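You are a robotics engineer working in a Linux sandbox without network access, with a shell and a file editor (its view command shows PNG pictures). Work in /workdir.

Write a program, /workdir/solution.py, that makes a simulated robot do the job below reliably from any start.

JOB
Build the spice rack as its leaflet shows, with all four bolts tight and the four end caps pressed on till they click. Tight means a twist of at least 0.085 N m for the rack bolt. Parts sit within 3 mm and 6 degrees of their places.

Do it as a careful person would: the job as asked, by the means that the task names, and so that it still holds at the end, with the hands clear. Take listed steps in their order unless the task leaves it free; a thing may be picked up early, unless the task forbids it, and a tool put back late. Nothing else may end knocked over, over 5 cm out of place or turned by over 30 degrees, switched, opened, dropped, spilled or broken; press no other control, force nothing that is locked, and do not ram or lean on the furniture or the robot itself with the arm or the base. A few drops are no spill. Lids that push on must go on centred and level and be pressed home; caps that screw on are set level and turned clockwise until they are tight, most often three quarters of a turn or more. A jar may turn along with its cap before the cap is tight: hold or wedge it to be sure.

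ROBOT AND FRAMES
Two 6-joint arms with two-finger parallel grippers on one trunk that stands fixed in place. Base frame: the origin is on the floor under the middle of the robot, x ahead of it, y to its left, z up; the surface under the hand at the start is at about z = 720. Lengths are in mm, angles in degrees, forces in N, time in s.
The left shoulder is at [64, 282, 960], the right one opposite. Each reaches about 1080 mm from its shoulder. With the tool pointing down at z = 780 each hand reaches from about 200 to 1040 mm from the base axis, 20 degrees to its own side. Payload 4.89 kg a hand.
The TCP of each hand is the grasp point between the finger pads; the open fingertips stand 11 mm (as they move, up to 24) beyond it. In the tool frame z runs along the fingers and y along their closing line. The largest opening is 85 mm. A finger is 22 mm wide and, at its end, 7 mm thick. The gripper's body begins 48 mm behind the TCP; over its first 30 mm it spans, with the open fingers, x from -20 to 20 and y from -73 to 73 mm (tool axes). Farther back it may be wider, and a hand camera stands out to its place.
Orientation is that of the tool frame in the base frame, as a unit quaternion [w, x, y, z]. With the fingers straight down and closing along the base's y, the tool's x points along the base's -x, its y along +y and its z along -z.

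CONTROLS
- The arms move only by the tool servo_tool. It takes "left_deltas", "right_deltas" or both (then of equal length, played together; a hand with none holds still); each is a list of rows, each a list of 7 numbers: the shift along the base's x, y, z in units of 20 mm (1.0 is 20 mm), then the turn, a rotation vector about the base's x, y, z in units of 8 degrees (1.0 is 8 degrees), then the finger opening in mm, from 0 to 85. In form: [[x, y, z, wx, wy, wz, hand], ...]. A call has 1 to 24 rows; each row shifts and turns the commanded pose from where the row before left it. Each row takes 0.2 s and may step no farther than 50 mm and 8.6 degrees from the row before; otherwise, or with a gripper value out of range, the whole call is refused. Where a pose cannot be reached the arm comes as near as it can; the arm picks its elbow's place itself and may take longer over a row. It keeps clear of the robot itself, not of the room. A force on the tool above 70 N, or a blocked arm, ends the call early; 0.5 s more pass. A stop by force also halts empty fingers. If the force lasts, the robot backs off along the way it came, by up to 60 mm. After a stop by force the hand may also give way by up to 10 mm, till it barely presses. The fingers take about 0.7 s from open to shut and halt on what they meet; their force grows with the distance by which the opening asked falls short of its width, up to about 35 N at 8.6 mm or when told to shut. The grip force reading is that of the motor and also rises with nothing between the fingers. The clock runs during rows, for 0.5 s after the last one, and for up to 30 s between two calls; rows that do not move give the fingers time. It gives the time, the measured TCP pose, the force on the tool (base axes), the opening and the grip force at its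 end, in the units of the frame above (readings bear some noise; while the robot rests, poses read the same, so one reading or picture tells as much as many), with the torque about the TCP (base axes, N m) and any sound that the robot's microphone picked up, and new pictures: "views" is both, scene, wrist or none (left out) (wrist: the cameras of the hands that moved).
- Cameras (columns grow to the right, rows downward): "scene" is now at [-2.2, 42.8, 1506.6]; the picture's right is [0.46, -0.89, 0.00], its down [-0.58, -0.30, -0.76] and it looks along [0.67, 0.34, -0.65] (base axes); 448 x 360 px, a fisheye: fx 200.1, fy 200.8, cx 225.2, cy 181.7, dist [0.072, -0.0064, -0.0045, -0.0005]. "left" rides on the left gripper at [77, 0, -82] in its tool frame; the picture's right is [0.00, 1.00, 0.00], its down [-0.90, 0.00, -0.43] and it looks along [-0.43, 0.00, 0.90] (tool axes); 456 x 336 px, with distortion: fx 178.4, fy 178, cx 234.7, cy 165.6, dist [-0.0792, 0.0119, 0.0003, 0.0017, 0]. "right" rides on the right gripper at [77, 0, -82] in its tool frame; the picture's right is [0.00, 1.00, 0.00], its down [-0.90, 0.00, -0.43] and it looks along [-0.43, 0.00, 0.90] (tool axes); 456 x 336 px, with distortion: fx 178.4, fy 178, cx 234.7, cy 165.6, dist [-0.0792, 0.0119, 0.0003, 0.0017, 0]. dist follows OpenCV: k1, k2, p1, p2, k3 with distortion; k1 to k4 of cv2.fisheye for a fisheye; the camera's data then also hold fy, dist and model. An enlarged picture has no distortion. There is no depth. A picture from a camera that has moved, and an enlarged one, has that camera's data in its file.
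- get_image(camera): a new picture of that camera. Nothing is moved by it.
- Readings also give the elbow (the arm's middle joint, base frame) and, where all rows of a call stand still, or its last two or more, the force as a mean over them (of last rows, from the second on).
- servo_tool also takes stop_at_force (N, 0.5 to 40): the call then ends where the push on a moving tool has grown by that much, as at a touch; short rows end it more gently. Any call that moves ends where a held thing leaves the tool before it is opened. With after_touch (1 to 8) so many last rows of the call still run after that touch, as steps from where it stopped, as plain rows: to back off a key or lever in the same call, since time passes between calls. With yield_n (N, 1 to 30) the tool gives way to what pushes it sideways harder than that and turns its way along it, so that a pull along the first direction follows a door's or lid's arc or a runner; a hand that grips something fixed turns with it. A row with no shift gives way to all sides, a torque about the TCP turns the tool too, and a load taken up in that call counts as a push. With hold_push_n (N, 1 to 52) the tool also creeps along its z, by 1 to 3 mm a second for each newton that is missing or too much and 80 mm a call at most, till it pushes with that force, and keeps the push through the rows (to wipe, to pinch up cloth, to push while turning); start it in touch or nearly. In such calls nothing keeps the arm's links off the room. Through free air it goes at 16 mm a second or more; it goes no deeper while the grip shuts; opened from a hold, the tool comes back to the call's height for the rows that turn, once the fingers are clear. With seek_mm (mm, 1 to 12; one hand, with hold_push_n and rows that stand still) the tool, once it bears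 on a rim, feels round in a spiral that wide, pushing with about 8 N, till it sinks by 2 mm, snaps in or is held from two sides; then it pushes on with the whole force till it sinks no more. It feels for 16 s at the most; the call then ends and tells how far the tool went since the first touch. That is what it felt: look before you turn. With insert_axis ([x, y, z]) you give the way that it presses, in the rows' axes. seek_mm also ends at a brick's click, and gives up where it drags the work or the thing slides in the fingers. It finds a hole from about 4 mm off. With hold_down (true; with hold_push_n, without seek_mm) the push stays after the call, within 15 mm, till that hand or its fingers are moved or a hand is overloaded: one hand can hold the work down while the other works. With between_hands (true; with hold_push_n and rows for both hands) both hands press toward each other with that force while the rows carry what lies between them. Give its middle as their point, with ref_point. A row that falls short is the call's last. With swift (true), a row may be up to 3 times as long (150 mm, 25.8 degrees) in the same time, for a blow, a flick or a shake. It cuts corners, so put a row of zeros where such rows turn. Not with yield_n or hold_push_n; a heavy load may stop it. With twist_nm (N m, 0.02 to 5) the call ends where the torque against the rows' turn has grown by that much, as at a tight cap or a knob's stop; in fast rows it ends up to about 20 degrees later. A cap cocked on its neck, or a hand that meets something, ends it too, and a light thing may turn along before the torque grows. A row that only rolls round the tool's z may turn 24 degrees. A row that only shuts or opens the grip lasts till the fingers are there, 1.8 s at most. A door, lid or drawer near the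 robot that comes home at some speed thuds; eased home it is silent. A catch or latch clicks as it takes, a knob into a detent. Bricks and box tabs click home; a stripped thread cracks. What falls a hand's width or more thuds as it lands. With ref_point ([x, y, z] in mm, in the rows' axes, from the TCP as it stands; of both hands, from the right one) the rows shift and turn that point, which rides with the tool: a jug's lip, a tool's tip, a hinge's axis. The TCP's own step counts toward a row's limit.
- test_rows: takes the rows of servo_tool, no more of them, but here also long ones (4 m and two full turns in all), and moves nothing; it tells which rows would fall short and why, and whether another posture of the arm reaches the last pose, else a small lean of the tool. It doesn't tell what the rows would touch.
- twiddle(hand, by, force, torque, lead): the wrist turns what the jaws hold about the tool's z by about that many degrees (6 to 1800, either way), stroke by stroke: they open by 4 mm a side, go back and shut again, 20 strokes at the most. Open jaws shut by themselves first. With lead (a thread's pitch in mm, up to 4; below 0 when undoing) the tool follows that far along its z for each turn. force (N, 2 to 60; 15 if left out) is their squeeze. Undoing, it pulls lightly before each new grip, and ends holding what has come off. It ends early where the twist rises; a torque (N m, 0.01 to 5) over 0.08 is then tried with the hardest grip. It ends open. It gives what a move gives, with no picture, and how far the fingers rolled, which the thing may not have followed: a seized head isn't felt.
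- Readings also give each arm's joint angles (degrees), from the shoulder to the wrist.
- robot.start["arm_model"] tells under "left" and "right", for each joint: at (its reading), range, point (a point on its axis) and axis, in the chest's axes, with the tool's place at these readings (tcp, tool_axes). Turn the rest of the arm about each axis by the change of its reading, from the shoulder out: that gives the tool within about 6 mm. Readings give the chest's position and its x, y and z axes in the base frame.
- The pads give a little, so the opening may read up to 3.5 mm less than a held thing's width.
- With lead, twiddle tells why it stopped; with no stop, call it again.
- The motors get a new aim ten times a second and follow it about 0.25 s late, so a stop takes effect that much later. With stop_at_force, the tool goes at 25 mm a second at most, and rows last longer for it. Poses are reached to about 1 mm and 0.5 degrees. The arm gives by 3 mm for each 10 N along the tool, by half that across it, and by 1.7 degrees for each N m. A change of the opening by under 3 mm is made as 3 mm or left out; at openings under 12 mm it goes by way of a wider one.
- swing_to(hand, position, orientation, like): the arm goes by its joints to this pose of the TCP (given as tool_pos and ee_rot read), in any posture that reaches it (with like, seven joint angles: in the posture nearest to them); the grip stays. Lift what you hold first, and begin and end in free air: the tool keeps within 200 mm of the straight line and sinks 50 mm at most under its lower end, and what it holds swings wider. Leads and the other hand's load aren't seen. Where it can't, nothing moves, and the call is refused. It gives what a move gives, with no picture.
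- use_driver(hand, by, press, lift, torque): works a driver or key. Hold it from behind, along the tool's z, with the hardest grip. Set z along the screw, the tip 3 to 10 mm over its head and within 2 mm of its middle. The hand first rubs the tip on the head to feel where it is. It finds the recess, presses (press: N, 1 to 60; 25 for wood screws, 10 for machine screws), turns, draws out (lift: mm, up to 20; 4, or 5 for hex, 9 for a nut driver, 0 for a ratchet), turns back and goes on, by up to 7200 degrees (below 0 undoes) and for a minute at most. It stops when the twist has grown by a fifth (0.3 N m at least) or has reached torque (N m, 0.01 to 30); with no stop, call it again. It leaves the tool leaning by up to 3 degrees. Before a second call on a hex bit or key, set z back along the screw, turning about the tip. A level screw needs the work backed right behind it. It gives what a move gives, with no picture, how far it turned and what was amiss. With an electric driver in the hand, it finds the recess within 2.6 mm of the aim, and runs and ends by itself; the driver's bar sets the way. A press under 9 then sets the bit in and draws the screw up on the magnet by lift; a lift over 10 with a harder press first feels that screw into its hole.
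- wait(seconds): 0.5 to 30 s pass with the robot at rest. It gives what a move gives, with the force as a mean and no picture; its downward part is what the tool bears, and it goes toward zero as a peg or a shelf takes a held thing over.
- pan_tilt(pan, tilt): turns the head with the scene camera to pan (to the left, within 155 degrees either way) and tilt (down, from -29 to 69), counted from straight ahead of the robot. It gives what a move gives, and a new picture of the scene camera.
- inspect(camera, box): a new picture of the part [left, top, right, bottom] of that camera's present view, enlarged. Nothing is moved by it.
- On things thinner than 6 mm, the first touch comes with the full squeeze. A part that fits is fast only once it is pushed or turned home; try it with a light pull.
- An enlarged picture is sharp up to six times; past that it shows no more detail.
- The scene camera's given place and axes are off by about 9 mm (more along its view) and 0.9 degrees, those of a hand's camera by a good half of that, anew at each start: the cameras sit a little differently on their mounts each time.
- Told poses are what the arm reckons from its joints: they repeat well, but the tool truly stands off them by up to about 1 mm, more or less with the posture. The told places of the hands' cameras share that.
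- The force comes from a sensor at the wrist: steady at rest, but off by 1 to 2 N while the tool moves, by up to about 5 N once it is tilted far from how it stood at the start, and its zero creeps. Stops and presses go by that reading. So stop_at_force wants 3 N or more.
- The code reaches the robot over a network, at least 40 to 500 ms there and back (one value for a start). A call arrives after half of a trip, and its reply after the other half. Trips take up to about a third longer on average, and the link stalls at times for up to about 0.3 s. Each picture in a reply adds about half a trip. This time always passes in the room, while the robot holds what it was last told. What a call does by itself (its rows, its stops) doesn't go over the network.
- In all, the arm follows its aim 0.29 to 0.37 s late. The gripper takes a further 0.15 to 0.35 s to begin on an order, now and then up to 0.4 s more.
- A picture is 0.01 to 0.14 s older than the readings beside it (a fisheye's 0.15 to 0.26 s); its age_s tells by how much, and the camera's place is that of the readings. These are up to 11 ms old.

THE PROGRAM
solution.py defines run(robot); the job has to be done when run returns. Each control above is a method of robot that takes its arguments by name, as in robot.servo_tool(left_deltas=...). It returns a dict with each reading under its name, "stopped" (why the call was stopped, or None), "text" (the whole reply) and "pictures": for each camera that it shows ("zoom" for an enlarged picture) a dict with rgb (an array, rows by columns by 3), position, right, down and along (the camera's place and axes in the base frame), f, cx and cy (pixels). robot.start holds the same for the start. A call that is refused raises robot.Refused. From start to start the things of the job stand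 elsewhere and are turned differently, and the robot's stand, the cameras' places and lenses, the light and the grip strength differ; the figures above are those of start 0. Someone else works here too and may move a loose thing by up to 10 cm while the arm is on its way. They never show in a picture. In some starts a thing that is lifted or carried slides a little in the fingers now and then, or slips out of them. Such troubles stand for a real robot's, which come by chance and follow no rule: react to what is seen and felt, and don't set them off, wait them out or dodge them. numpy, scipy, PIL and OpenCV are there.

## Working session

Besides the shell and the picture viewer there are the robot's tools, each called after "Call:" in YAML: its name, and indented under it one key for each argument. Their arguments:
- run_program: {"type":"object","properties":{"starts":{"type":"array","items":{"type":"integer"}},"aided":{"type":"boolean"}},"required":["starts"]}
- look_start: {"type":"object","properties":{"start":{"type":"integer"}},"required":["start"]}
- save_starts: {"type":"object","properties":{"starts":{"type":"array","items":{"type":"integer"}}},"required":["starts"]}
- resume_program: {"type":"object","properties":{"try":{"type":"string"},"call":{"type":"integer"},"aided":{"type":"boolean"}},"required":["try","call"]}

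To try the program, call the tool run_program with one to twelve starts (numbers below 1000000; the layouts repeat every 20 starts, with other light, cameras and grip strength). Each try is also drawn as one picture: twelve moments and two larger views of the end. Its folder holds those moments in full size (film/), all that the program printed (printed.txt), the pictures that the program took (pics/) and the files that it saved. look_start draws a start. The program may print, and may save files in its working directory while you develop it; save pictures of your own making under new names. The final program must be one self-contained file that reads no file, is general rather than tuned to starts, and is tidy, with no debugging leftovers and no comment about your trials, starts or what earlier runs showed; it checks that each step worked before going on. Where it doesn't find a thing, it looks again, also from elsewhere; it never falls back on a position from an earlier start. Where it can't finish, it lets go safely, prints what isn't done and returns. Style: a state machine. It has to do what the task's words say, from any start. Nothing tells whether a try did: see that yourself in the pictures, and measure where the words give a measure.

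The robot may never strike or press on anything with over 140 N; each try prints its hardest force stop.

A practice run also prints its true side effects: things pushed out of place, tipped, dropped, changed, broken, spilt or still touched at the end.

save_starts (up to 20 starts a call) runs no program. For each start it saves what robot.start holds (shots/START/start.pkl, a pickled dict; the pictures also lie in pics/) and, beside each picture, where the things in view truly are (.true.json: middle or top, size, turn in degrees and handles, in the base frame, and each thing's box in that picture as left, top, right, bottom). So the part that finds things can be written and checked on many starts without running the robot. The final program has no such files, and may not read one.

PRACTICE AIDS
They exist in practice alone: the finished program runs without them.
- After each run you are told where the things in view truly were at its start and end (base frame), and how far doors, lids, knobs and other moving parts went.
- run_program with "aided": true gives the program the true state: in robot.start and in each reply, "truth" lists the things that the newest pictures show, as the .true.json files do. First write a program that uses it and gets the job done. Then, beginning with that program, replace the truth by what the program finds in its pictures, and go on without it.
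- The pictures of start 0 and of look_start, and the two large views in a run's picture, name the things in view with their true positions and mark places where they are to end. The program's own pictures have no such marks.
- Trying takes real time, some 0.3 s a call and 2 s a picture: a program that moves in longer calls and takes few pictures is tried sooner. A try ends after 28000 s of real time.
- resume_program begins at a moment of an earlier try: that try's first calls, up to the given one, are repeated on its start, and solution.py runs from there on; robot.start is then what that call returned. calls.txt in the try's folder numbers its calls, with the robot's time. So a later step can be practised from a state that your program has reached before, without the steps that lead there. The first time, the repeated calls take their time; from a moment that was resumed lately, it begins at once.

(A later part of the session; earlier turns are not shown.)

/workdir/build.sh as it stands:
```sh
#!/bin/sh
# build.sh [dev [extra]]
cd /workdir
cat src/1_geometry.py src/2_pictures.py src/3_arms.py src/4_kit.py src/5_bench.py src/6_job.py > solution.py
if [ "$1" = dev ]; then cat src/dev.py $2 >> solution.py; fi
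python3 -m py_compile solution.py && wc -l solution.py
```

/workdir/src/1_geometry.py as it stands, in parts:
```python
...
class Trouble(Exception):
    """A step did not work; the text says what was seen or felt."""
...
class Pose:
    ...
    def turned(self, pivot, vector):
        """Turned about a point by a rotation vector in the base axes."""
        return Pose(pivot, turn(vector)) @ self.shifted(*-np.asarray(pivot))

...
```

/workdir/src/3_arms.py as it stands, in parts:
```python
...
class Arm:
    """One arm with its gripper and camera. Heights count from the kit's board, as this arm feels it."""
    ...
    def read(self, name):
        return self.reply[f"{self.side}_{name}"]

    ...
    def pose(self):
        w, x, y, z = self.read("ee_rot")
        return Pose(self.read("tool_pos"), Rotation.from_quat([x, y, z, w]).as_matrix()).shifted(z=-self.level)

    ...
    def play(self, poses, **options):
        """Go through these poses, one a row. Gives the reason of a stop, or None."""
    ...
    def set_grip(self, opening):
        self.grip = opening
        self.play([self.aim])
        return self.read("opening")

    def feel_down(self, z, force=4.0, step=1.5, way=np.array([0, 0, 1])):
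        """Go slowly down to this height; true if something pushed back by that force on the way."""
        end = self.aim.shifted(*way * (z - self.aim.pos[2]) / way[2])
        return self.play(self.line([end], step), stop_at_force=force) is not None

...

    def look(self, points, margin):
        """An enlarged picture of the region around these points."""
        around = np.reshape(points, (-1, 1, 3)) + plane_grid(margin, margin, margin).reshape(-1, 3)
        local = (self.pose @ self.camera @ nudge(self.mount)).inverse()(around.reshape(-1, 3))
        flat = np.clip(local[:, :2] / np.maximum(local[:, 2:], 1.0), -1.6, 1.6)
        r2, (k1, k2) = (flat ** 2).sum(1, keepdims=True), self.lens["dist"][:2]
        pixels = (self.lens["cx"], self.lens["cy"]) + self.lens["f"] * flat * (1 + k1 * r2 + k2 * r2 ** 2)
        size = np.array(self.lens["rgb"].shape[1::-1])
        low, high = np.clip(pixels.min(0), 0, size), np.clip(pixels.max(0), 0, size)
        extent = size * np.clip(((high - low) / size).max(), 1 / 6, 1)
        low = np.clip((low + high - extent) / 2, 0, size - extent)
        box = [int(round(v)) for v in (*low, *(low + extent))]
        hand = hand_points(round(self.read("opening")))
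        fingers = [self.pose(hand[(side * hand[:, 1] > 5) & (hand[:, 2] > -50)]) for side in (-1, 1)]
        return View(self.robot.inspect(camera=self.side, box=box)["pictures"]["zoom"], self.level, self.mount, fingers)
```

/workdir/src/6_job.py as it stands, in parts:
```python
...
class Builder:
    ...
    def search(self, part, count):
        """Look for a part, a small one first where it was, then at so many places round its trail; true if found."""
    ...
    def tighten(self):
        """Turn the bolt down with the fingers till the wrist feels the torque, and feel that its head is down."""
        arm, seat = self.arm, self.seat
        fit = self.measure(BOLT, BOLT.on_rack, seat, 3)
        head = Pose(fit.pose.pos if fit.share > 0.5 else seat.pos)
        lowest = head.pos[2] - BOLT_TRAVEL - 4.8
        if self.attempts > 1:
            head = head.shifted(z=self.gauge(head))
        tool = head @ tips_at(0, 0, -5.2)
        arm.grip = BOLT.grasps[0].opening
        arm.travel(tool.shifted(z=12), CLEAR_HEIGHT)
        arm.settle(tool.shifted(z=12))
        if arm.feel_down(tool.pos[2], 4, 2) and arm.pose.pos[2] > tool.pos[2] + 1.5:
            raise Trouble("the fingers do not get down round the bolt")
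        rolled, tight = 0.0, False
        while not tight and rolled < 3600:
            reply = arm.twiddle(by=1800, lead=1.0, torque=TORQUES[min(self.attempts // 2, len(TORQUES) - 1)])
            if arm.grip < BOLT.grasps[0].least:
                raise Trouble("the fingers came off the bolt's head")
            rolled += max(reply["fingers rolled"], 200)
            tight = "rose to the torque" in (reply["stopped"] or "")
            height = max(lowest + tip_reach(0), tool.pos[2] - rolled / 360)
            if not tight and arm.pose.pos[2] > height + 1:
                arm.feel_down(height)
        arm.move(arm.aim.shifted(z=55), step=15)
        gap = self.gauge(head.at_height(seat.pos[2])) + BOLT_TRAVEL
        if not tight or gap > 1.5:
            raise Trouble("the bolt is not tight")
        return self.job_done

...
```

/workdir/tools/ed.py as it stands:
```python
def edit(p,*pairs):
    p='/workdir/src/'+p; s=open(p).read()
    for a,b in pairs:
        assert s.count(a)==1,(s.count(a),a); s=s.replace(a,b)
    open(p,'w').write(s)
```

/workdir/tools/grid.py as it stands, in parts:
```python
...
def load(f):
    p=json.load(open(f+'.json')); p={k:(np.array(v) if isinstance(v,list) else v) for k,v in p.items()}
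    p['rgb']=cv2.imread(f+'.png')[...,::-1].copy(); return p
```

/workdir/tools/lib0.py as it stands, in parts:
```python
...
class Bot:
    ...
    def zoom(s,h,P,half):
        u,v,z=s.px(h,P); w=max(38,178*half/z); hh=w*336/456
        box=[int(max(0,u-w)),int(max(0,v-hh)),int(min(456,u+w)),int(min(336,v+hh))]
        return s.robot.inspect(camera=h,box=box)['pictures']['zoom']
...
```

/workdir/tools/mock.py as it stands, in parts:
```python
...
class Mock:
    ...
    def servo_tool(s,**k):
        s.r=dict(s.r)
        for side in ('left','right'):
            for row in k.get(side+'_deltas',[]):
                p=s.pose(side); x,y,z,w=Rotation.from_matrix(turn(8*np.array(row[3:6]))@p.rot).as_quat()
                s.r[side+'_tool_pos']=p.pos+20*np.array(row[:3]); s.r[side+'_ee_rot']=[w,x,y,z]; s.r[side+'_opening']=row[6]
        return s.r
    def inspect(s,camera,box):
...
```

```bash
cd /workdir && grep "truth \[" runs/015_start0/log.txt | cut -c1-160; for d in runs/00* runs/01*; do echo $d $(ls $d | tr '\n' ' ') $(ls $d/pics 2>/dev/null| grep -c zoom.png); done | head -16; python3 - <<'E'
import json,glob,os,numpy as np
from PIL import Image
# find the zoom pictures that look at the leaflet most closely
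best=[]
for f in glob.glob('/workdir/runs/0*/pics/*zoom.json'):
    d=json.load(open(f))
    if d['along'][0]>0.62 and d['along'][2]>-0.75: best.append((d['f'],f,np.round(d['position']),d['along']))
best.sort(key=lambda b:-b[0])
for b in [b for b in best if b[2][0]>200][:8]: print(b)
for b in best[:3]: print(b)
E
```

```text
   truth [([692.0, -55.0, 868.0], -40.0, 0)]
   truth [([692.0, -55.0, 865.0], -114.0, 0)]
   truth [([692.0, -55.0, 865.0], -120.0, 0)]
runs/003_start0 calls.txt film.png printed.txt solution.py 0
runs/004_start0 calls.txt film.png printed.txt solution.py 0
runs/005_start0 calls.txt film.png printed.txt solution.py 0
runs/006_start0 calls.txt film.png printed.txt solution.py 0
runs/007_start0 calls.txt data.pkl film.png printed.txt solution.py 0
runs/007_start7 calls.txt data.pkl film.png printed.txt solution.py 0
runs/008_start0 calls.txt data.pkl film.png printed.txt solution.py 0
runs/009_start0 calls.txt film.png log.txt printed.txt solution.py 0
runs/010_start0 calls.txt film.png log.txt printed.txt solution.py 0
runs/011_start0 calls.txt film.png log.txt printed.txt solution.py 0
runs/012_start0 calls.txt film.png log.txt printed.txt solution.py 0
runs/013_start0 cal.pkl calls.txt film.png log.txt printed.txt solution.py 0
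runs/014_start0 calls.txt film.png log.txt printed.txt solution.py 0
runs/015_start0 calls.txt film.png log.txt printed.txt solution.py 0
runs/016_start0 calls.txt film.png log.txt printed.txt solution.py 0
runs/017_start0 calls.txt film.png log.txt printed.txt solution.py 0
(1050.1, '/workdir/runs/048_start159/pics/637_zoom.json', array([ 604.,  115., 1014.]), [0.7249, -0.0, -0.6888])
(1032.6, '/workdir/runs/045_start9/pics/585_zoom.json', array([ 737., -132., 1010.]), [0.6609, -0.1656, -0.7319])
(1030.8, '/workdir/runs/045_start9/pics/515_zoom.json', array([ 738., -131., 1009.]), [0.6617, -0.1741, -0.7292])
(1030.8, '/workdir/runs/045_start9/pics/475_zoom.json', array([ 738., -130., 1008.]), [0.6647, -0.1677, -0.728])
(1030.8, '/workdir/runs/046_start9/pics/258_zoom.json', array([ 736., -131., 1009.]), [0.6653, -0.1711, -0.7267])
(1030.8, '/workdir/runs/046_start9/pics/392_zoom.json', array([ 737., -130., 1010.]), [0.6588, -0.1764, -0.7313])
(1029.1, '/workdir/runs/047_start9/pics/259_zoom.json', array([ 738., -132., 1010.]), [0.6617, -0.1683, -0.7306])
(1029.1, '/workdir/runs/047_start9/pics/303_zoom.json', array([ 738., -133., 1010.]), [0.6635, -0.1676, -0.7291])
(1050.1, '/workdir/runs/048_start159/pics/637_zoom.json', array([ 604.,  115., 1014.]), [0.7249, -0.0, -0.6888])
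(1032.6, '/workdir/runs/045_start9/pics/585_zoom.json', array([ 737., -132., 1010.]), [0.6609, -0.1656, -0.7319])
(1030.8, '/workdir/runs/045_start9/pics/515_zoom.json', array([ 738., -131., 1009.]), [0.6617, -0.1741, -0.7292])
```

```bash
cd /workdir && cat > solution.py <<'E'
def run(robot):
    out = open("log.txt", "w")
    def say(*a): print(*a, file=out, flush=True)
    import time; t0 = time.time()
    for box in ([205, 108, 250, 138], [245, 108, 290, 138], [205, 130, 250, 160], [245, 130, 290, 160]):
        robot.inspect(camera="scene", box=box)
    robot.get_image(camera="left")
    def yaw(r): return [t["yaw"] for t in r["truth"] if t["name"] == "rack bolt"][0]
    def turn(deg, rows, grip, **k):
        return robot.servo_tool(left_deltas=[[0, 0, 0, 0, 0, -deg / rows / 8, grip]] * rows, **k)
    def tz(r): return r["left_torque"][2]
    for k in range(9):
        a = turn(0, 2, 15); b = turn(0, 3, 0); c = turn(6, 3, 0); d = robot.wait(seconds=0.5); e = robot.wait(seconds=2)
        f = turn(0, 2, 15); g = turn(-6, 1, 15)
        say(k, "open", tz(a), "shut", tz(b), "turned", tz(c), "rest", tz(d), tz(e), "open", tz(f), "yaw", yaw(e), "F", a["left_ft_force"], b["left_ft_force"], e["left_ft_force"], [l for l in c["text"].split("\n") if "heard" in l])
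    b = turn(0, 3, 0)
    for deg in (3, -1.5, 3, -1.5, 3):
        c = turn(deg, 3, 0); d = robot.wait(seconds=1)
        say("to and fro", deg, tz(c), tz(d), yaw(d))
    turn(0, 2, 15)
    for thr in (0.02, 0.03, 0.04, 0.05, 0.06):
        say("free", thr, turn(3, 6, 15, twist_nm=thr)["stopped"])
    say(time.time() - t0)
E
```

```text
(no output)
```

Call:
resume_program:
  try: "048_start143"
  call: 283
  aided: true

```text
start 143: the program ran to its end; ended at 833 s after 85 calls; force stops 0; side effects: none; picture: runs/052_start143/film.png
truly, at the start (base frame, mm): bamboo slat middle [595.0, 325.0, 748.0], turned -90.0 degrees; bamboo slat middle [631.0, 325.0, 748.0], turned -90.0 degrees; bamboo slat middle [667.0, 325.0, 748.0], turned -90.0 degrees; bamboo slat middle [703.0, 325.0, 748.0], turned -90.0 degrees; bamboo slat middle [739.0, 325.0, 748.0], turned -90.0 degrees; side frame middle [832.0, 380.0, 815.0], turned -90.0 degrees; guard rod middle [740.0, -170.0, 754.0], turned 0.0 degrees; side frame middle [832.0, 290.0, 815.0], turned -90.0 degrees; guard rod middle [740.0, -210.0, 754.0], turned 0.0 degrees; upper shelf middle [620.0, 30.0, 755.0], turned -90.0 degrees; rack bolt middle [600.0, -335.0, 749.0], turned -90.0 degrees; end cap middle [605.0, -272.0, 748.0], turned -90.0 degrees; rack bolt middle [635.0, -335.0, 749.0], turned -90.0 degrees; end cap middle [653.0, -272.0, 748.0], turned -90.0 degrees; rack bolt middle [670.0, -335.0, 749.0], turned -90.0 degrees; end cap middle [701.0, -272.0, 748.0], turned -90.0 degrees
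truly, at the end (base frame, mm): bamboo slat middle [794.0, 30.0, 755.0], turned -90.0 degrees; bamboo slat middle [761.0, 30.0, 755.0], turned -90.0 degrees; bamboo slat middle [726.0, 30.0, 755.0], turned -90.0 degrees; bamboo slat middle [703.0, 325.0, 748.0], turned -90.0 degrees; bamboo slat middle [739.0, 325.0, 748.0], turned -90.0 degrees; side frame middle [760.0, 165.0, 823.0], turned -90.0 degrees; guard rod middle [740.0, -170.0, 754.0], turned 0.0 degrees; side frame middle [760.0, -105.0, 823.0], turned -90.0 degrees; guard rod middle [740.0, -210.0, 754.0], turned 0.0 degrees; upper shelf middle [760.0, 31.0, 871.0], turned -90.0 degrees; rack bolt middle [778.0, 165.0, 865.0], turned -61.0 degrees; end cap middle [605.0, -272.0, 748.0], turned -90.0 degrees; rack bolt middle [742.0, 165.0, 871.0], turned -75.0 degrees; end cap middle [653.0, -272.0, 748.0], turned -90.0 degrees; rack bolt middle [778.0, -105.0, 871.0], turned -90.0 degrees; end cap middle [701.0, -272.0, 748.0], turned -90.0 degrees
```

```bash
cd /workdir && cp old/solution_048.py solution.py; cat runs/052*/log.txt; python3 - <<'E'
from PIL import Image
import glob
fs=sorted(glob.glob('/workdir/runs/052*/pics/*zoom.png'))[-4:]
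ims=[Image.open(f) for f in fs]; w,h=ims[0].size
M=Image.new('RGB',(2*w,2*h))
for k,im in enumerate(ims): M.paste(im,(k%2*w,k//2*h))
M.resize((3*w,3*h),Image.LANCZOS).save('/tmp/m.png')
E
```

```text
0 open 0.01 shut 0.0 turned 0.1 rest 0.06 0.06 open 0.01 yaw -61.0 F [2.3, -0.1, 0.5] [2.3, 0.3, 0.5] [1.0, 0.1, 0.6] []
1 open 0.01 shut 0.0 turned 0.09 rest 0.06 0.06 open 0.02 yaw -61.0 F [1.0, 0.1, 0.2] [1.1, 0.3, 0.8] [1.9, -0.6, 0.3] []
2 open 0.0 shut -0.02 turned 0.12 rest 0.06 0.05 open 0.02 yaw -61.0 F [1.6, 0.2, 0.7] [2.5, 0.6, 0.3] [1.6, 0.2, 3.0] []
3 open 0.02 shut 0.0 turned 0.11 rest 0.07 0.07 open 0.01 yaw -62.0 F [2.5, -0.1, 1.3] [2.4, -0.1, 0.9] [0.9, 0.0, 0.3] []
4 open 0.02 shut -0.02 turned 0.1 rest 0.07 0.07 open 0.01 yaw -61.0 F [1.5, 0.8, 0.5] [1.9, 0.9, 1.4] [1.5, 0.5, 0.4] []
5 open 0.01 shut -0.01 turned 0.08 rest 0.07 0.06 open 0.01 yaw -62.0 F [1.3, -0.2, 0.6] [2.2, -0.6, 1.5] [2.2, -0.4, 0.1] []
6 open 0.02 shut -0.02 turned 0.11 rest 0.08 0.07 open 0.02 yaw -62.0 F [2.0, 0.4, 0.7] [1.6, 0.4, 0.8] [1.9, 0.7, 3.2] []
7 open 0.02 shut -0.03 turned 0.11 rest 0.07 0.08 open 0.02 yaw -62.0 F [2.2, 0.6, -0.1] [2.0, 0.6, 1.2] [1.7, -0.1, 0.3] []
8 open 0.01 shut -0.02 turned 0.1 rest 0.07 0.06 open 0.02 yaw -62.0 F [1.3, -0.2, 0.4] [1.5, -0.1, 0.7] [1.7, -0.1, 0.4] []
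to and fro 3 0.06 0.04 -62.0
to and fro -1.5 -0.04 0.01 -60.0
to and fro 3 0.09 0.06 -61.0
to and fro -1.5 -0.02 0.0 -60.0
to and fro 3 0.11 0.08 -61.0
free 0.02 None
free 0.03 None
free 0.04 None
free 0.05 None
free 0.06 None
401.5975978374481
```

View /tmp/m.png

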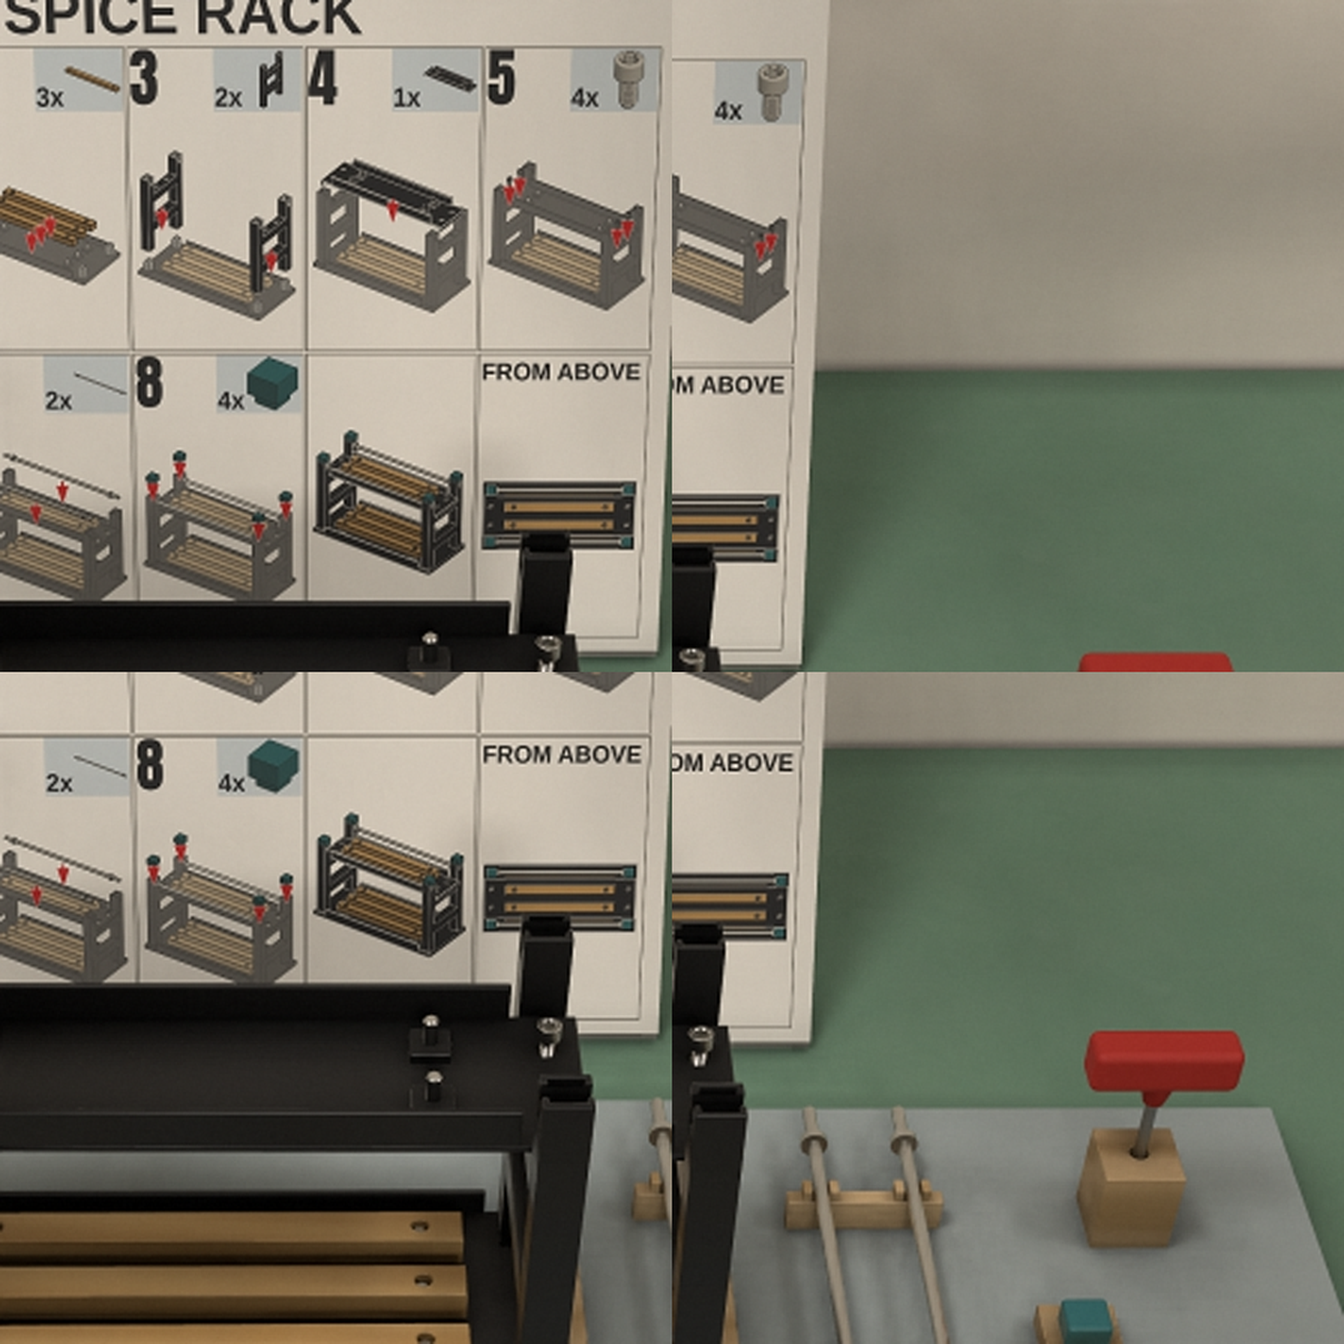

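```bash
cd /workdir && sed -n '/^class Arm/,/def twiddle/p' src/3_arms.py; sed -n '/^class Pose/,/^def /p' src/1_geometry.py | grep -n "def " ; grep -n -B6 -A3 "^TORQUES" src/6_job.py; sed -n '/^class Builder/,/def next_job/p' src/6_job.py | head -30
```

```text
class Arm:
    """One arm with its gripper and camera. Heights count from the kit's board, as this arm feels it."""

    def __init__(self, robot, side):
        self.robot, self.side = robot, side
        self.reply = robot.start
        self.links = Links(robot.start, side)
        self.lens = robot.start["pictures"][side]
        self.level = BOARD_HEIGHT
        self.mount = np.zeros(6)
        self.calibrated = False
        self.tones = {"dark": -0.82, "wood": 0.0, "teal": 0.0}  # of the bare board in this camera
        self.clicks = 0
        self.camera = self.pose.inverse() @ camera_pose(self.lens).shifted(z=-self.level)
        self.aim = self.pose
        self.grip = min(85.0, self.read("opening"))

    def read(self, name):
        return self.reply[f"{self.side}_{name}"]

    @property
    def pose(self):
        w, x, y, z = self.read("ee_rot")
        return Pose(self.read("tool_pos"), Rotation.from_quat([x, y, z, w]).as_matrix()).shifted(z=-self.level)

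    def slack(self, pose):
        return self.links.slack(pose.shifted(z=self.level))

    def wrist_joints(self, pose):
        return self.links.wrist_joints(pose.shifted(z=self.level)) - (0, 0, self.level)

    def outward(self, point):
        way = (point - self.links.shoulder) * (1, 1, 0)
        return way / np.linalg.norm(way)

    def leaning(self, pose, pivot, slack=20.0):
        """The pose, leant about the pivot as far as the arm needs to reach it."""
        axis = np.cross(self.outward(pose.pos), (0, 0, 1))
        for angle in range(0, 41, 2):
            leant = pose.turned(pivot, axis * angle)
            if self.slack(leant) >= slack:
                return leant
        raise OutOfReach(f"the {self.side} arm does not reach {np.round(pose.pos)}")

    def drawn_in(self, pose):
        """The pose, drawn toward the shoulder as far as the arm needs to reach it."""
        for length in range(0, 400, 4):
            nearer = pose.shifted(*-length * self.outward(pose.pos))
            if self.slack(nearer) >= 3:
                return nearer
        raise OutOfReach(f"the {self.side} arm does not reach {np.round(pose.pos)}")

    def play(self, poses, **options):
        """Go through these poses, one a row. Gives the reason of a stop, or None."""
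        for first in range(0, len(poses), 24):
            rows = []
            for pose in poses[first:first + 24]:
                rows.append([*(pose.pos - self.aim.pos) / 20, *turn_vector(pose.rot @ self.aim.rot.T) / 8, self.grip])
                self.aim = pose
            self.reply = self.robot.servo_tool(**{f"{self.side}_deltas": np.array(rows).tolist()}, **options)
            self.clicks += bool(re.search("heard:.*(snap|click)", self.reply["text"]))
            if stop := self.reply["stopped"]:
                self.aim = self.pose
                if "left the tool" in stop:
                    raise Slipped("the part left the fingers")
                return stop
        return None

    def line(self, targets, step):
        """Poses along straight lines; the wrist turns through yaw 0, never through 180."""
        poses, last = [], self.aim
        for target in targets:
            ends = [np.r_[p.pos, p.yaw, turn_vector(hand_at(0, 0, 0, p.yaw).rot.T @ p.rot)] for p in (last, target)]
            change = ends[1] - ends[0]
            turning = abs(change[3]) + np.linalg.norm(change[4:])
            count = max(1, math.ceil(np.linalg.norm(change[:3]) / step), math.ceil(turning / 8))
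            for k in range(1, count + 1):
                v = ends[0] + change * k / count
                poses.append(self.drawn_in(Pose(v[:3], hand_at(0, 0, 0, v[3]).rot @ turn(v[4:]))))
            last = target
        return poses

    def move(self, *targets, step=40.0):
        """A move through free air."""
        for _ in range(2):
            poses = self.line(targets, step)
            if stop := self.play(poses + poses[-1:]):
                raise Trouble(f"a move was cut short: {stop}")
            if np.linalg.norm(self.pose.pos - targets[-1].pos) < 3:
                return
            self.aim, targets = self.pose, targets[-1:]
        raise OutOfReach(f"the {self.side} arm did not get to {np.round(targets[-1].pos)}")

    def travel(self, target, height):
        """Up to the height, across and down to the target."""
        above = [self.drawn_in(p.at_height(height)) for p in (self.aim, target) if p.pos[2] < height - 1]
        self.move(*above, target)

    def settle(self, target, within=0.4, lever=0.0):
        """Come down to the target anew till the readings agree; the arm ignores very small orders."""
        trim = np.zeros(3)
        for _ in range(4):
            miss = (target.pos - self.pose.pos) * (1, 1, 0)
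            twist = math.radians(abs(wrap(target.yaw - self.pose.yaw)))
            if np.linalg.norm(miss) <= within and twist * lever <= 1.3 * within:
                break
            trim += 0.5 * miss
            aim = target.shifted(*trim)
            self.move(Pose(aim.pos + (0, 0, 3), turn([0, 0, 1.2 if lever else 0]) @ aim.rot), aim)

        self.grip = opening
        self.play([self.aim])
        return self.read("opening")

    def feel_down(self, z, force=4.0, step=1.5, way=np.array([0, 0, 1])):
        """Go slowly down to this height; true if something pushed back by that force on the way."""
        end = self.aim.shifted(*way * (z - self.aim.pos[2]) / way[2])
        return self.play(self.line([end], step), stop_at_force=force) is not None

    def twiddle(self, **options):
4:    def __init__(self, pos=(0, 0, 0), rot=None, yaw=0.0):
8:    def __matmul__(self, other):
11:    def __call__(self, points):
14:    def inverse(self):
17:    def shifted(self, x=0.0, y=0.0, z=0.0):
21:    def at_height(self, z):
24:    def turned(self, pivot, vector):
28:    def rolled(self, pivot, angle):
34:    def angles(self):
39:    def heading(self):
44:    def yaw(self):
49:    def tilt(self):
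54:def nudge(values):
1-# ---------------------------------------------------------------- the work
2-
3-CLEAR_HEIGHT = 228.0
4-APPROACH = 24.0
5-MOST_ATTEMPTS = 40
6:TORQUES = (0.14, 0.12, 0.105)
7-TRIES = [(0, 0, 0), (1, 0, 0), (-1, 0, 0), (0, 1, 0), (0, -1, 0), (0, 0, 1), (0, 0, -1), (2, 0, 0), (-2, 0, 0)]
8-CALIBRATION_VIEWS = [(40, 0, 170, 0), (0, 30, 170, 90), (0, 0, 75, 90), (20, 80, 75, 0), (77, 0, 75, 0),
9-                     (20, -80, 75, 0), (0, 0, 75, -90), (0, -30, 170, -90)]
class Builder:
    """The state machine. Each state is a method that returns the next state."""

    def __init__(self, robot):
        self.robot = robot
        self.arms = [Arm(robot, "left"), Arm(robot, "right")]
        self.arm = None      # the one at work
        self.bench = None
        self.jobs = leaflet()
        self.attempts = 0    # at the present job
        self.plan = None
        self.held = None     # the part's pose in the tool's frame
        self.gap = 0.0       # by which the last part was felt to stand over its goal
        self.trail = []      # where a part was last known to be

    def run(self):
        state = self.find_kit
        while state:
            try:
                state = state()
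            except (Trouble, self.robot.Refused) as trouble:
                state = self.after_trouble(trouble)

    @property
    def job(self):
        return self.jobs[0]

    @property
    def seat(self):
        return self.bench.rack @ self.job.seat
```

```bash
cd /workdir && python3 - <<'E'
exec(open('/workdir/tools/ed.py').read())
edit('6_job.py',
("TORQUES = (0.14, 0.12, 0.105)\n", "TORQUES = (0.14, 0.12, 0.105)\nTIGHT = 0.085\n"),
('''        """Turn the bolt down with the fingers till the wrist feels the torque, and feel that its head is down."""''',
 '''        """Spin the bolt down with the fingers till it bears, wring it tight, and feel that its head is down."""'''),
('''        rolled, tight = 0.0, False
        while not tight and rolled < 3600:''','''        rolled, bears = 0.0, False
        while not bears and rolled < 3600:'''),
('''            tight = "rose to the torque"''','''            bears = "rose to the torque"'''),
('''            if not tight and arm.pose.pos[2] > height + 1:
                arm.feel_down(height)
''','''            if not bears and arm.pose.pos[2] > height + 1:
                arm.feel_down(height)
        twist = arm.wring(enough=1.3 * TIGHT, most=2 * TIGHT) if bears else 0.0
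'''),
('''        if not tight or gap > 1.5:
            raise Trouble("the bolt is not tight")
''','''        if twist < TIGHT or gap > 1.5:
            raise Trouble("the bolt is not tight")
        print(f"bolt tightened to {twist:.2f} N m")
'''))
edit('3_arms.py',
('''    def look(self, points, margin):''','''    def wring(self, enough, most):
        """Turn a head slowly clockwise with the hardest grip till the fingers slide on it. Gives the peak twist."""
        opening, zero, peak = self.grip, self.read("torque")[2], 0.0
        self.set_grip(0)
        for angle in range(5, 125, 5):
            if self.play([self.aim.turned(self.aim.pos, (0, 0, -k)) for k in range(1, 6)]):
                break
            twist = self.read("torque")[2] - zero
            peak = max(peak, twist)
            if peak >= most or (angle >= 35 and peak >= enough and twist < peak - 0.015):
                break
        self.set_grip(opening)
        return peak

    def look(self, points, margin):'''))
E
sed -n '/def after_trouble/,/def lose_hold/p' src/6_job.py | head -60; grep -n -A14 "def back_off" src/6_job.py; grep -n -A3 "def turned\|^def turn(" src/1_geometry.py
./build.sh && cp solution.py old/solution_053_candidate.py && cat >> solution.py <<'E'


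def run(robot):
    out = open("log.txt", "w")
    def say(*a): print(*a, file=out, flush=True)
    def yaw(r): return [t["yaw"] for t in r["truth"] if t["name"] == "rack bolt"][0]
    class Spy:
        def servo_tool(s, **k):
            r = robot.servo_tool(**k); say(r["left_torque"][2], yaw(r), r["left_opening"], r["left_ft_force"], r["stopped"]); return r
    robot.get_image(camera="left")
    arm = Arm.__new__(Arm); arm.robot, arm.side, arm.reply, arm.level, arm.clicks = Spy(), "left", robot.start, 735, 0
    arm.aim, arm.grip = arm.pose, arm.read("opening")
    say(arm.read("torque"), arm.pose.yaw)
    say("peak", arm.wring(enough=1.3 * TIGHT, most=2 * TIGHT))
    say(yaw(robot.wait(seconds=3)))
E
```

```text
    def after_trouble(self, trouble):
        print(f"trouble with the {self.job.kind.name}: {trouble}")
        self.attempts += 1 if self.arm else 10
        if self.attempts > MOST_ATTEMPTS + 4:
            return self.finish
        if not self.arm:
            return self.find_kit
        self.arm.aim = self.arm.pose
        if self.plan and isinstance(trouble, OutOfReach):
            self.plan.part.failed.append(self.plan.start @ self.plan.grasp.tool)
        if self.held and isinstance(trouble, Slipped):
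            self.lose_hold()
        if not self.held:
            return self.back_off
        if self.plan.goal is self.plan.start:
            return self.set_down
        self.plan = replace(self.plan, goal=self.plan.start, rest=self.plan.part.rest)
        return self.carry

    def lose_hold(self):
523:    def back_off(self):
524-        arm = self.arm
525-        arm.set_grip(min(85.0, max(arm.read("opening") + 5, 12)))
526-        if arm.aim.pos[2] < CLEAR_HEIGHT:
527-            arm.move(arm.drawn_in(arm.aim.shifted(z=40)), step=10)
528-        return self.next_job
529-
530-    def find_missing(self):
531-        """Measure the neighbours that a falling part may have shoved, then search for the part itself."""
532-        bench, kind, trail = self.bench, self.job.kind, self.trail
533-        part = bench.loose(kind, "missing")[0]
534-        for other in bench.loose(kind, "stock"):
535-            if apart(other.pose.pos, part.pose.pos) < 100:
536-                self.use_arm_for(other.pose.pos)
537-                self.look_again(other)
38:def turn(vector):
39-    """Rotation matrix of a rotation vector in degrees."""
40-    return Rotation.from_rotvec(vector, degrees=True).as_matrix()
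41-
--
84:    def turned(self, pivot, vector):
85-        """Turned about a point by a rotation vector in the base axes."""
86-        return Pose(pivot, turn(vector)) @ self.shifted(*-np.asarray(pivot))
87-
2022 solution.py
```

Call:
resume_program:
  try: "048_start143"
  call: 283
  aided: true

```text
start 143: the program ran to its end; ended at 726 s after 11 calls; force stops 0; side effects: sr frame0 is still touched; picture: runs/053_start143/film.png
truly, at the start (base frame, mm): bamboo slat middle [595.0, 325.0, 748.0], turned -90.0 degrees; bamboo slat middle [631.0, 325.0, 748.0], turned -90.0 degrees; bamboo slat middle [667.0, 325.0, 748.0], turned -90.0 degrees; bamboo slat middle [703.0, 325.0, 748.0], turned -90.0 degrees; bamboo slat middle [739.0, 325.0, 748.0], turned -90.0 degrees; side frame middle [832.0, 380.0, 815.0], turned -90.0 degrees; guard rod middle [740.0, -170.0, 754.0], turned 0.0 degrees; side frame middle [832.0, 290.0, 815.0], turned -90.0 degrees; guard rod middle [740.0, -210.0, 754.0], turned 0.0 degrees; upper shelf middle [620.0, 30.0, 755.0], turned -90.0 degrees; rack bolt middle [600.0, -335.0, 749.0], turned -90.0 degrees; end cap middle [605.0, -272.0, 748.0], turned -90.0 degrees; rack bolt middle [635.0, -335.0, 749.0], turned -90.0 degrees; end cap middle [653.0, -272.0, 748.0], turned -90.0 degrees; rack bolt middle [670.0, -335.0, 749.0], turned -90.0 degrees; end cap middle [701.0, -272.0, 748.0], turned -90.0 degrees
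truly, at the end (base frame, mm): bamboo slat middle [794.0, 30.0, 755.0], turned -90.0 degrees; bamboo slat middle [761.0, 30.0, 755.0], turned -90.0 degrees; bamboo slat middle [726.0, 30.0, 755.0], turned -90.0 degrees; bamboo slat middle [703.0, 325.0, 748.0], turned -90.0 degrees; bamboo slat middle [739.0, 325.0, 748.0], turned -90.0 degrees; side frame middle [761.0, 165.0, 823.0], turned -90.0 degrees; guard rod middle [740.0, -170.0, 754.0], turned 0.0 degrees; side frame middle [760.0, -105.0, 823.0], turned -90.0 degrees; guard rod middle [740.0, -210.0, 754.0], turned 0.0 degrees; upper shelf middle [761.0, 31.0, 871.0], turned -90.0 degrees; rack bolt middle [779.0, 165.0, 865.0], turned -76.0 degrees; end cap middle [605.0, -272.0, 748.0], turned -90.0 degrees; rack bolt middle [743.0, 165.0, 871.0], turned -75.0 degrees; end cap middle [653.0, -272.0, 748.0], turned -90.0 degrees; rack bolt middle [778.0, -105.0, 871.0], turned -90.0 degrees; end cap middle [701.0, -272.0, 748.0], turned -90.0 degrees
```

```bash
cd /workdir && ./build.sh; cat runs/053*/log.txt
```

```text
2022 solution.py
[-0.02, 0.28, 0.01] -27.183018942576798
0.01 -58.0 8.4 [2.1, 0.2, 0.2] None
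0.11 -60.0 8.7 [2.0, 0.4, 0.9] None
0.16 -64.0 8.7 [1.9, 0.5, 0.5] None
0.14 -68.0 8.7 [1.7, 0.4, 3.5] None
0.15 -72.0 8.7 [1.9, 0.2, 3.4] None
0.17 -74.0 9.2 [1.2, 0.1, 3.0] None
0.16 -76.0 9.2 [1.4, 0.4, 2.4] None
0.13 -77.0 9.5 [1.0, 0.0, 1.2] None
0.01 -76.0 15.1 [0.8, 0.9, 0.8] None
peak 0.16
-76.0
```

```bash
cd /workdir && python3 - <<'E'
exec(open('/workdir/tools/ed.py').read())
edit('6_job.py',
("TIGHT = 0.085\n", "TIGHT, SAFELY_TIGHT, TIGHTEST = 0.085, 0.11, 0.175\n"),
("arm.wring(enough=1.3 * TIGHT, most=2 * TIGHT)", "arm.wring(SAFELY_TIGHT, TIGHTEST)"))
edit('3_arms.py',
('''        opening, zero, peak = self.grip, self.read("torque")[2], 0.0
''','''        zero, peak = self.read("torque")[2], 0.0
'''),
('''                break
            twist = self.read("torque")[2] - zero
''','''                break
            if re.search("heard:.*crack", self.reply["text"]):
                raise Trouble("the thread cracked")
            twist = self.read("torque")[2] - zero
'''),
('''        self.set_grip(opening)
        return peak''','''        self.set_grip(max(self.read("opening") + 4.5, 13))
        return peak'''))
E
./build.sh && awk 'length>120' solution.py | wc -l && python3 -c "import solution; print('ok')" && diff old/solution_048.py solution.py; cp -r src old/src_054; cp solution.py old/solution_054.py; df -h /workdir | tail -1
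```

```text
2024 solution.py
0
ok
708a709,724
>     def wring(self, enough, most):
>         """Turn a head slowly clockwise with the hardest grip till the fingers slide on it. Gives the peak twist."""
>         zero, peak = self.read("torque")[2], 0.0
>         self.set_grip(0)
>         for angle in range(5, 125, 5):
>             if self.play([self.aim.turned(self.aim.pos, (0, 0, -k)) for k in range(1, 6)]):
>                 break
>             if re.search("heard:.*crack", self.reply["text"]):
>                 raise Trouble("the thread cracked")
>             twist = self.read("torque")[2] - zero
>             peak = max(peak, twist)
>             if peak >= most or (angle >= 35 and peak >= enough and twist < peak - 0.015):
>                 break
>         self.set_grip(max(self.read("opening") + 4.5, 13))
>         return peak
> 
1424a1441
> TIGHT, SAFELY_TIGHT, TIGHTEST = 0.085, 0.11, 0.175
1856c1873
<         """Turn the bolt down with the fingers till the wrist feels the torque, and feel that its head is down."""
---
>         """Spin the bolt down with the fingers till it bears, wring it tight, and feel that its head is down."""
1869,1870c1886,1887
<         rolled, tight = 0.0, False
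<         while not tight and rolled < 3600:
---
>         rolled, bears = 0.0, False
>         while not bears and rolled < 3600:
1875c1892
<             tight = "rose to the torque" in (reply["stopped"] or "")
---
>             bears = "rose to the torque" in (reply["stopped"] or "")
1877c1894
<             if not tight and arm.pose.pos[2] > height + 1:
---
>             if not bears and arm.pose.pos[2] > height + 1:
1878a1896
>         twist = arm.wring(SAFELY_TIGHT, TIGHTEST) if bears else 0.0
1881c1899
<         if not tight or gap > 1.5:
---
>         if twist < TIGHT or gap > 1.5:
1882a1901
>         print(f"bolt tightened to {twist:.2f} N m")
/dev/vda        252G  3.8G   78G   5% /
```

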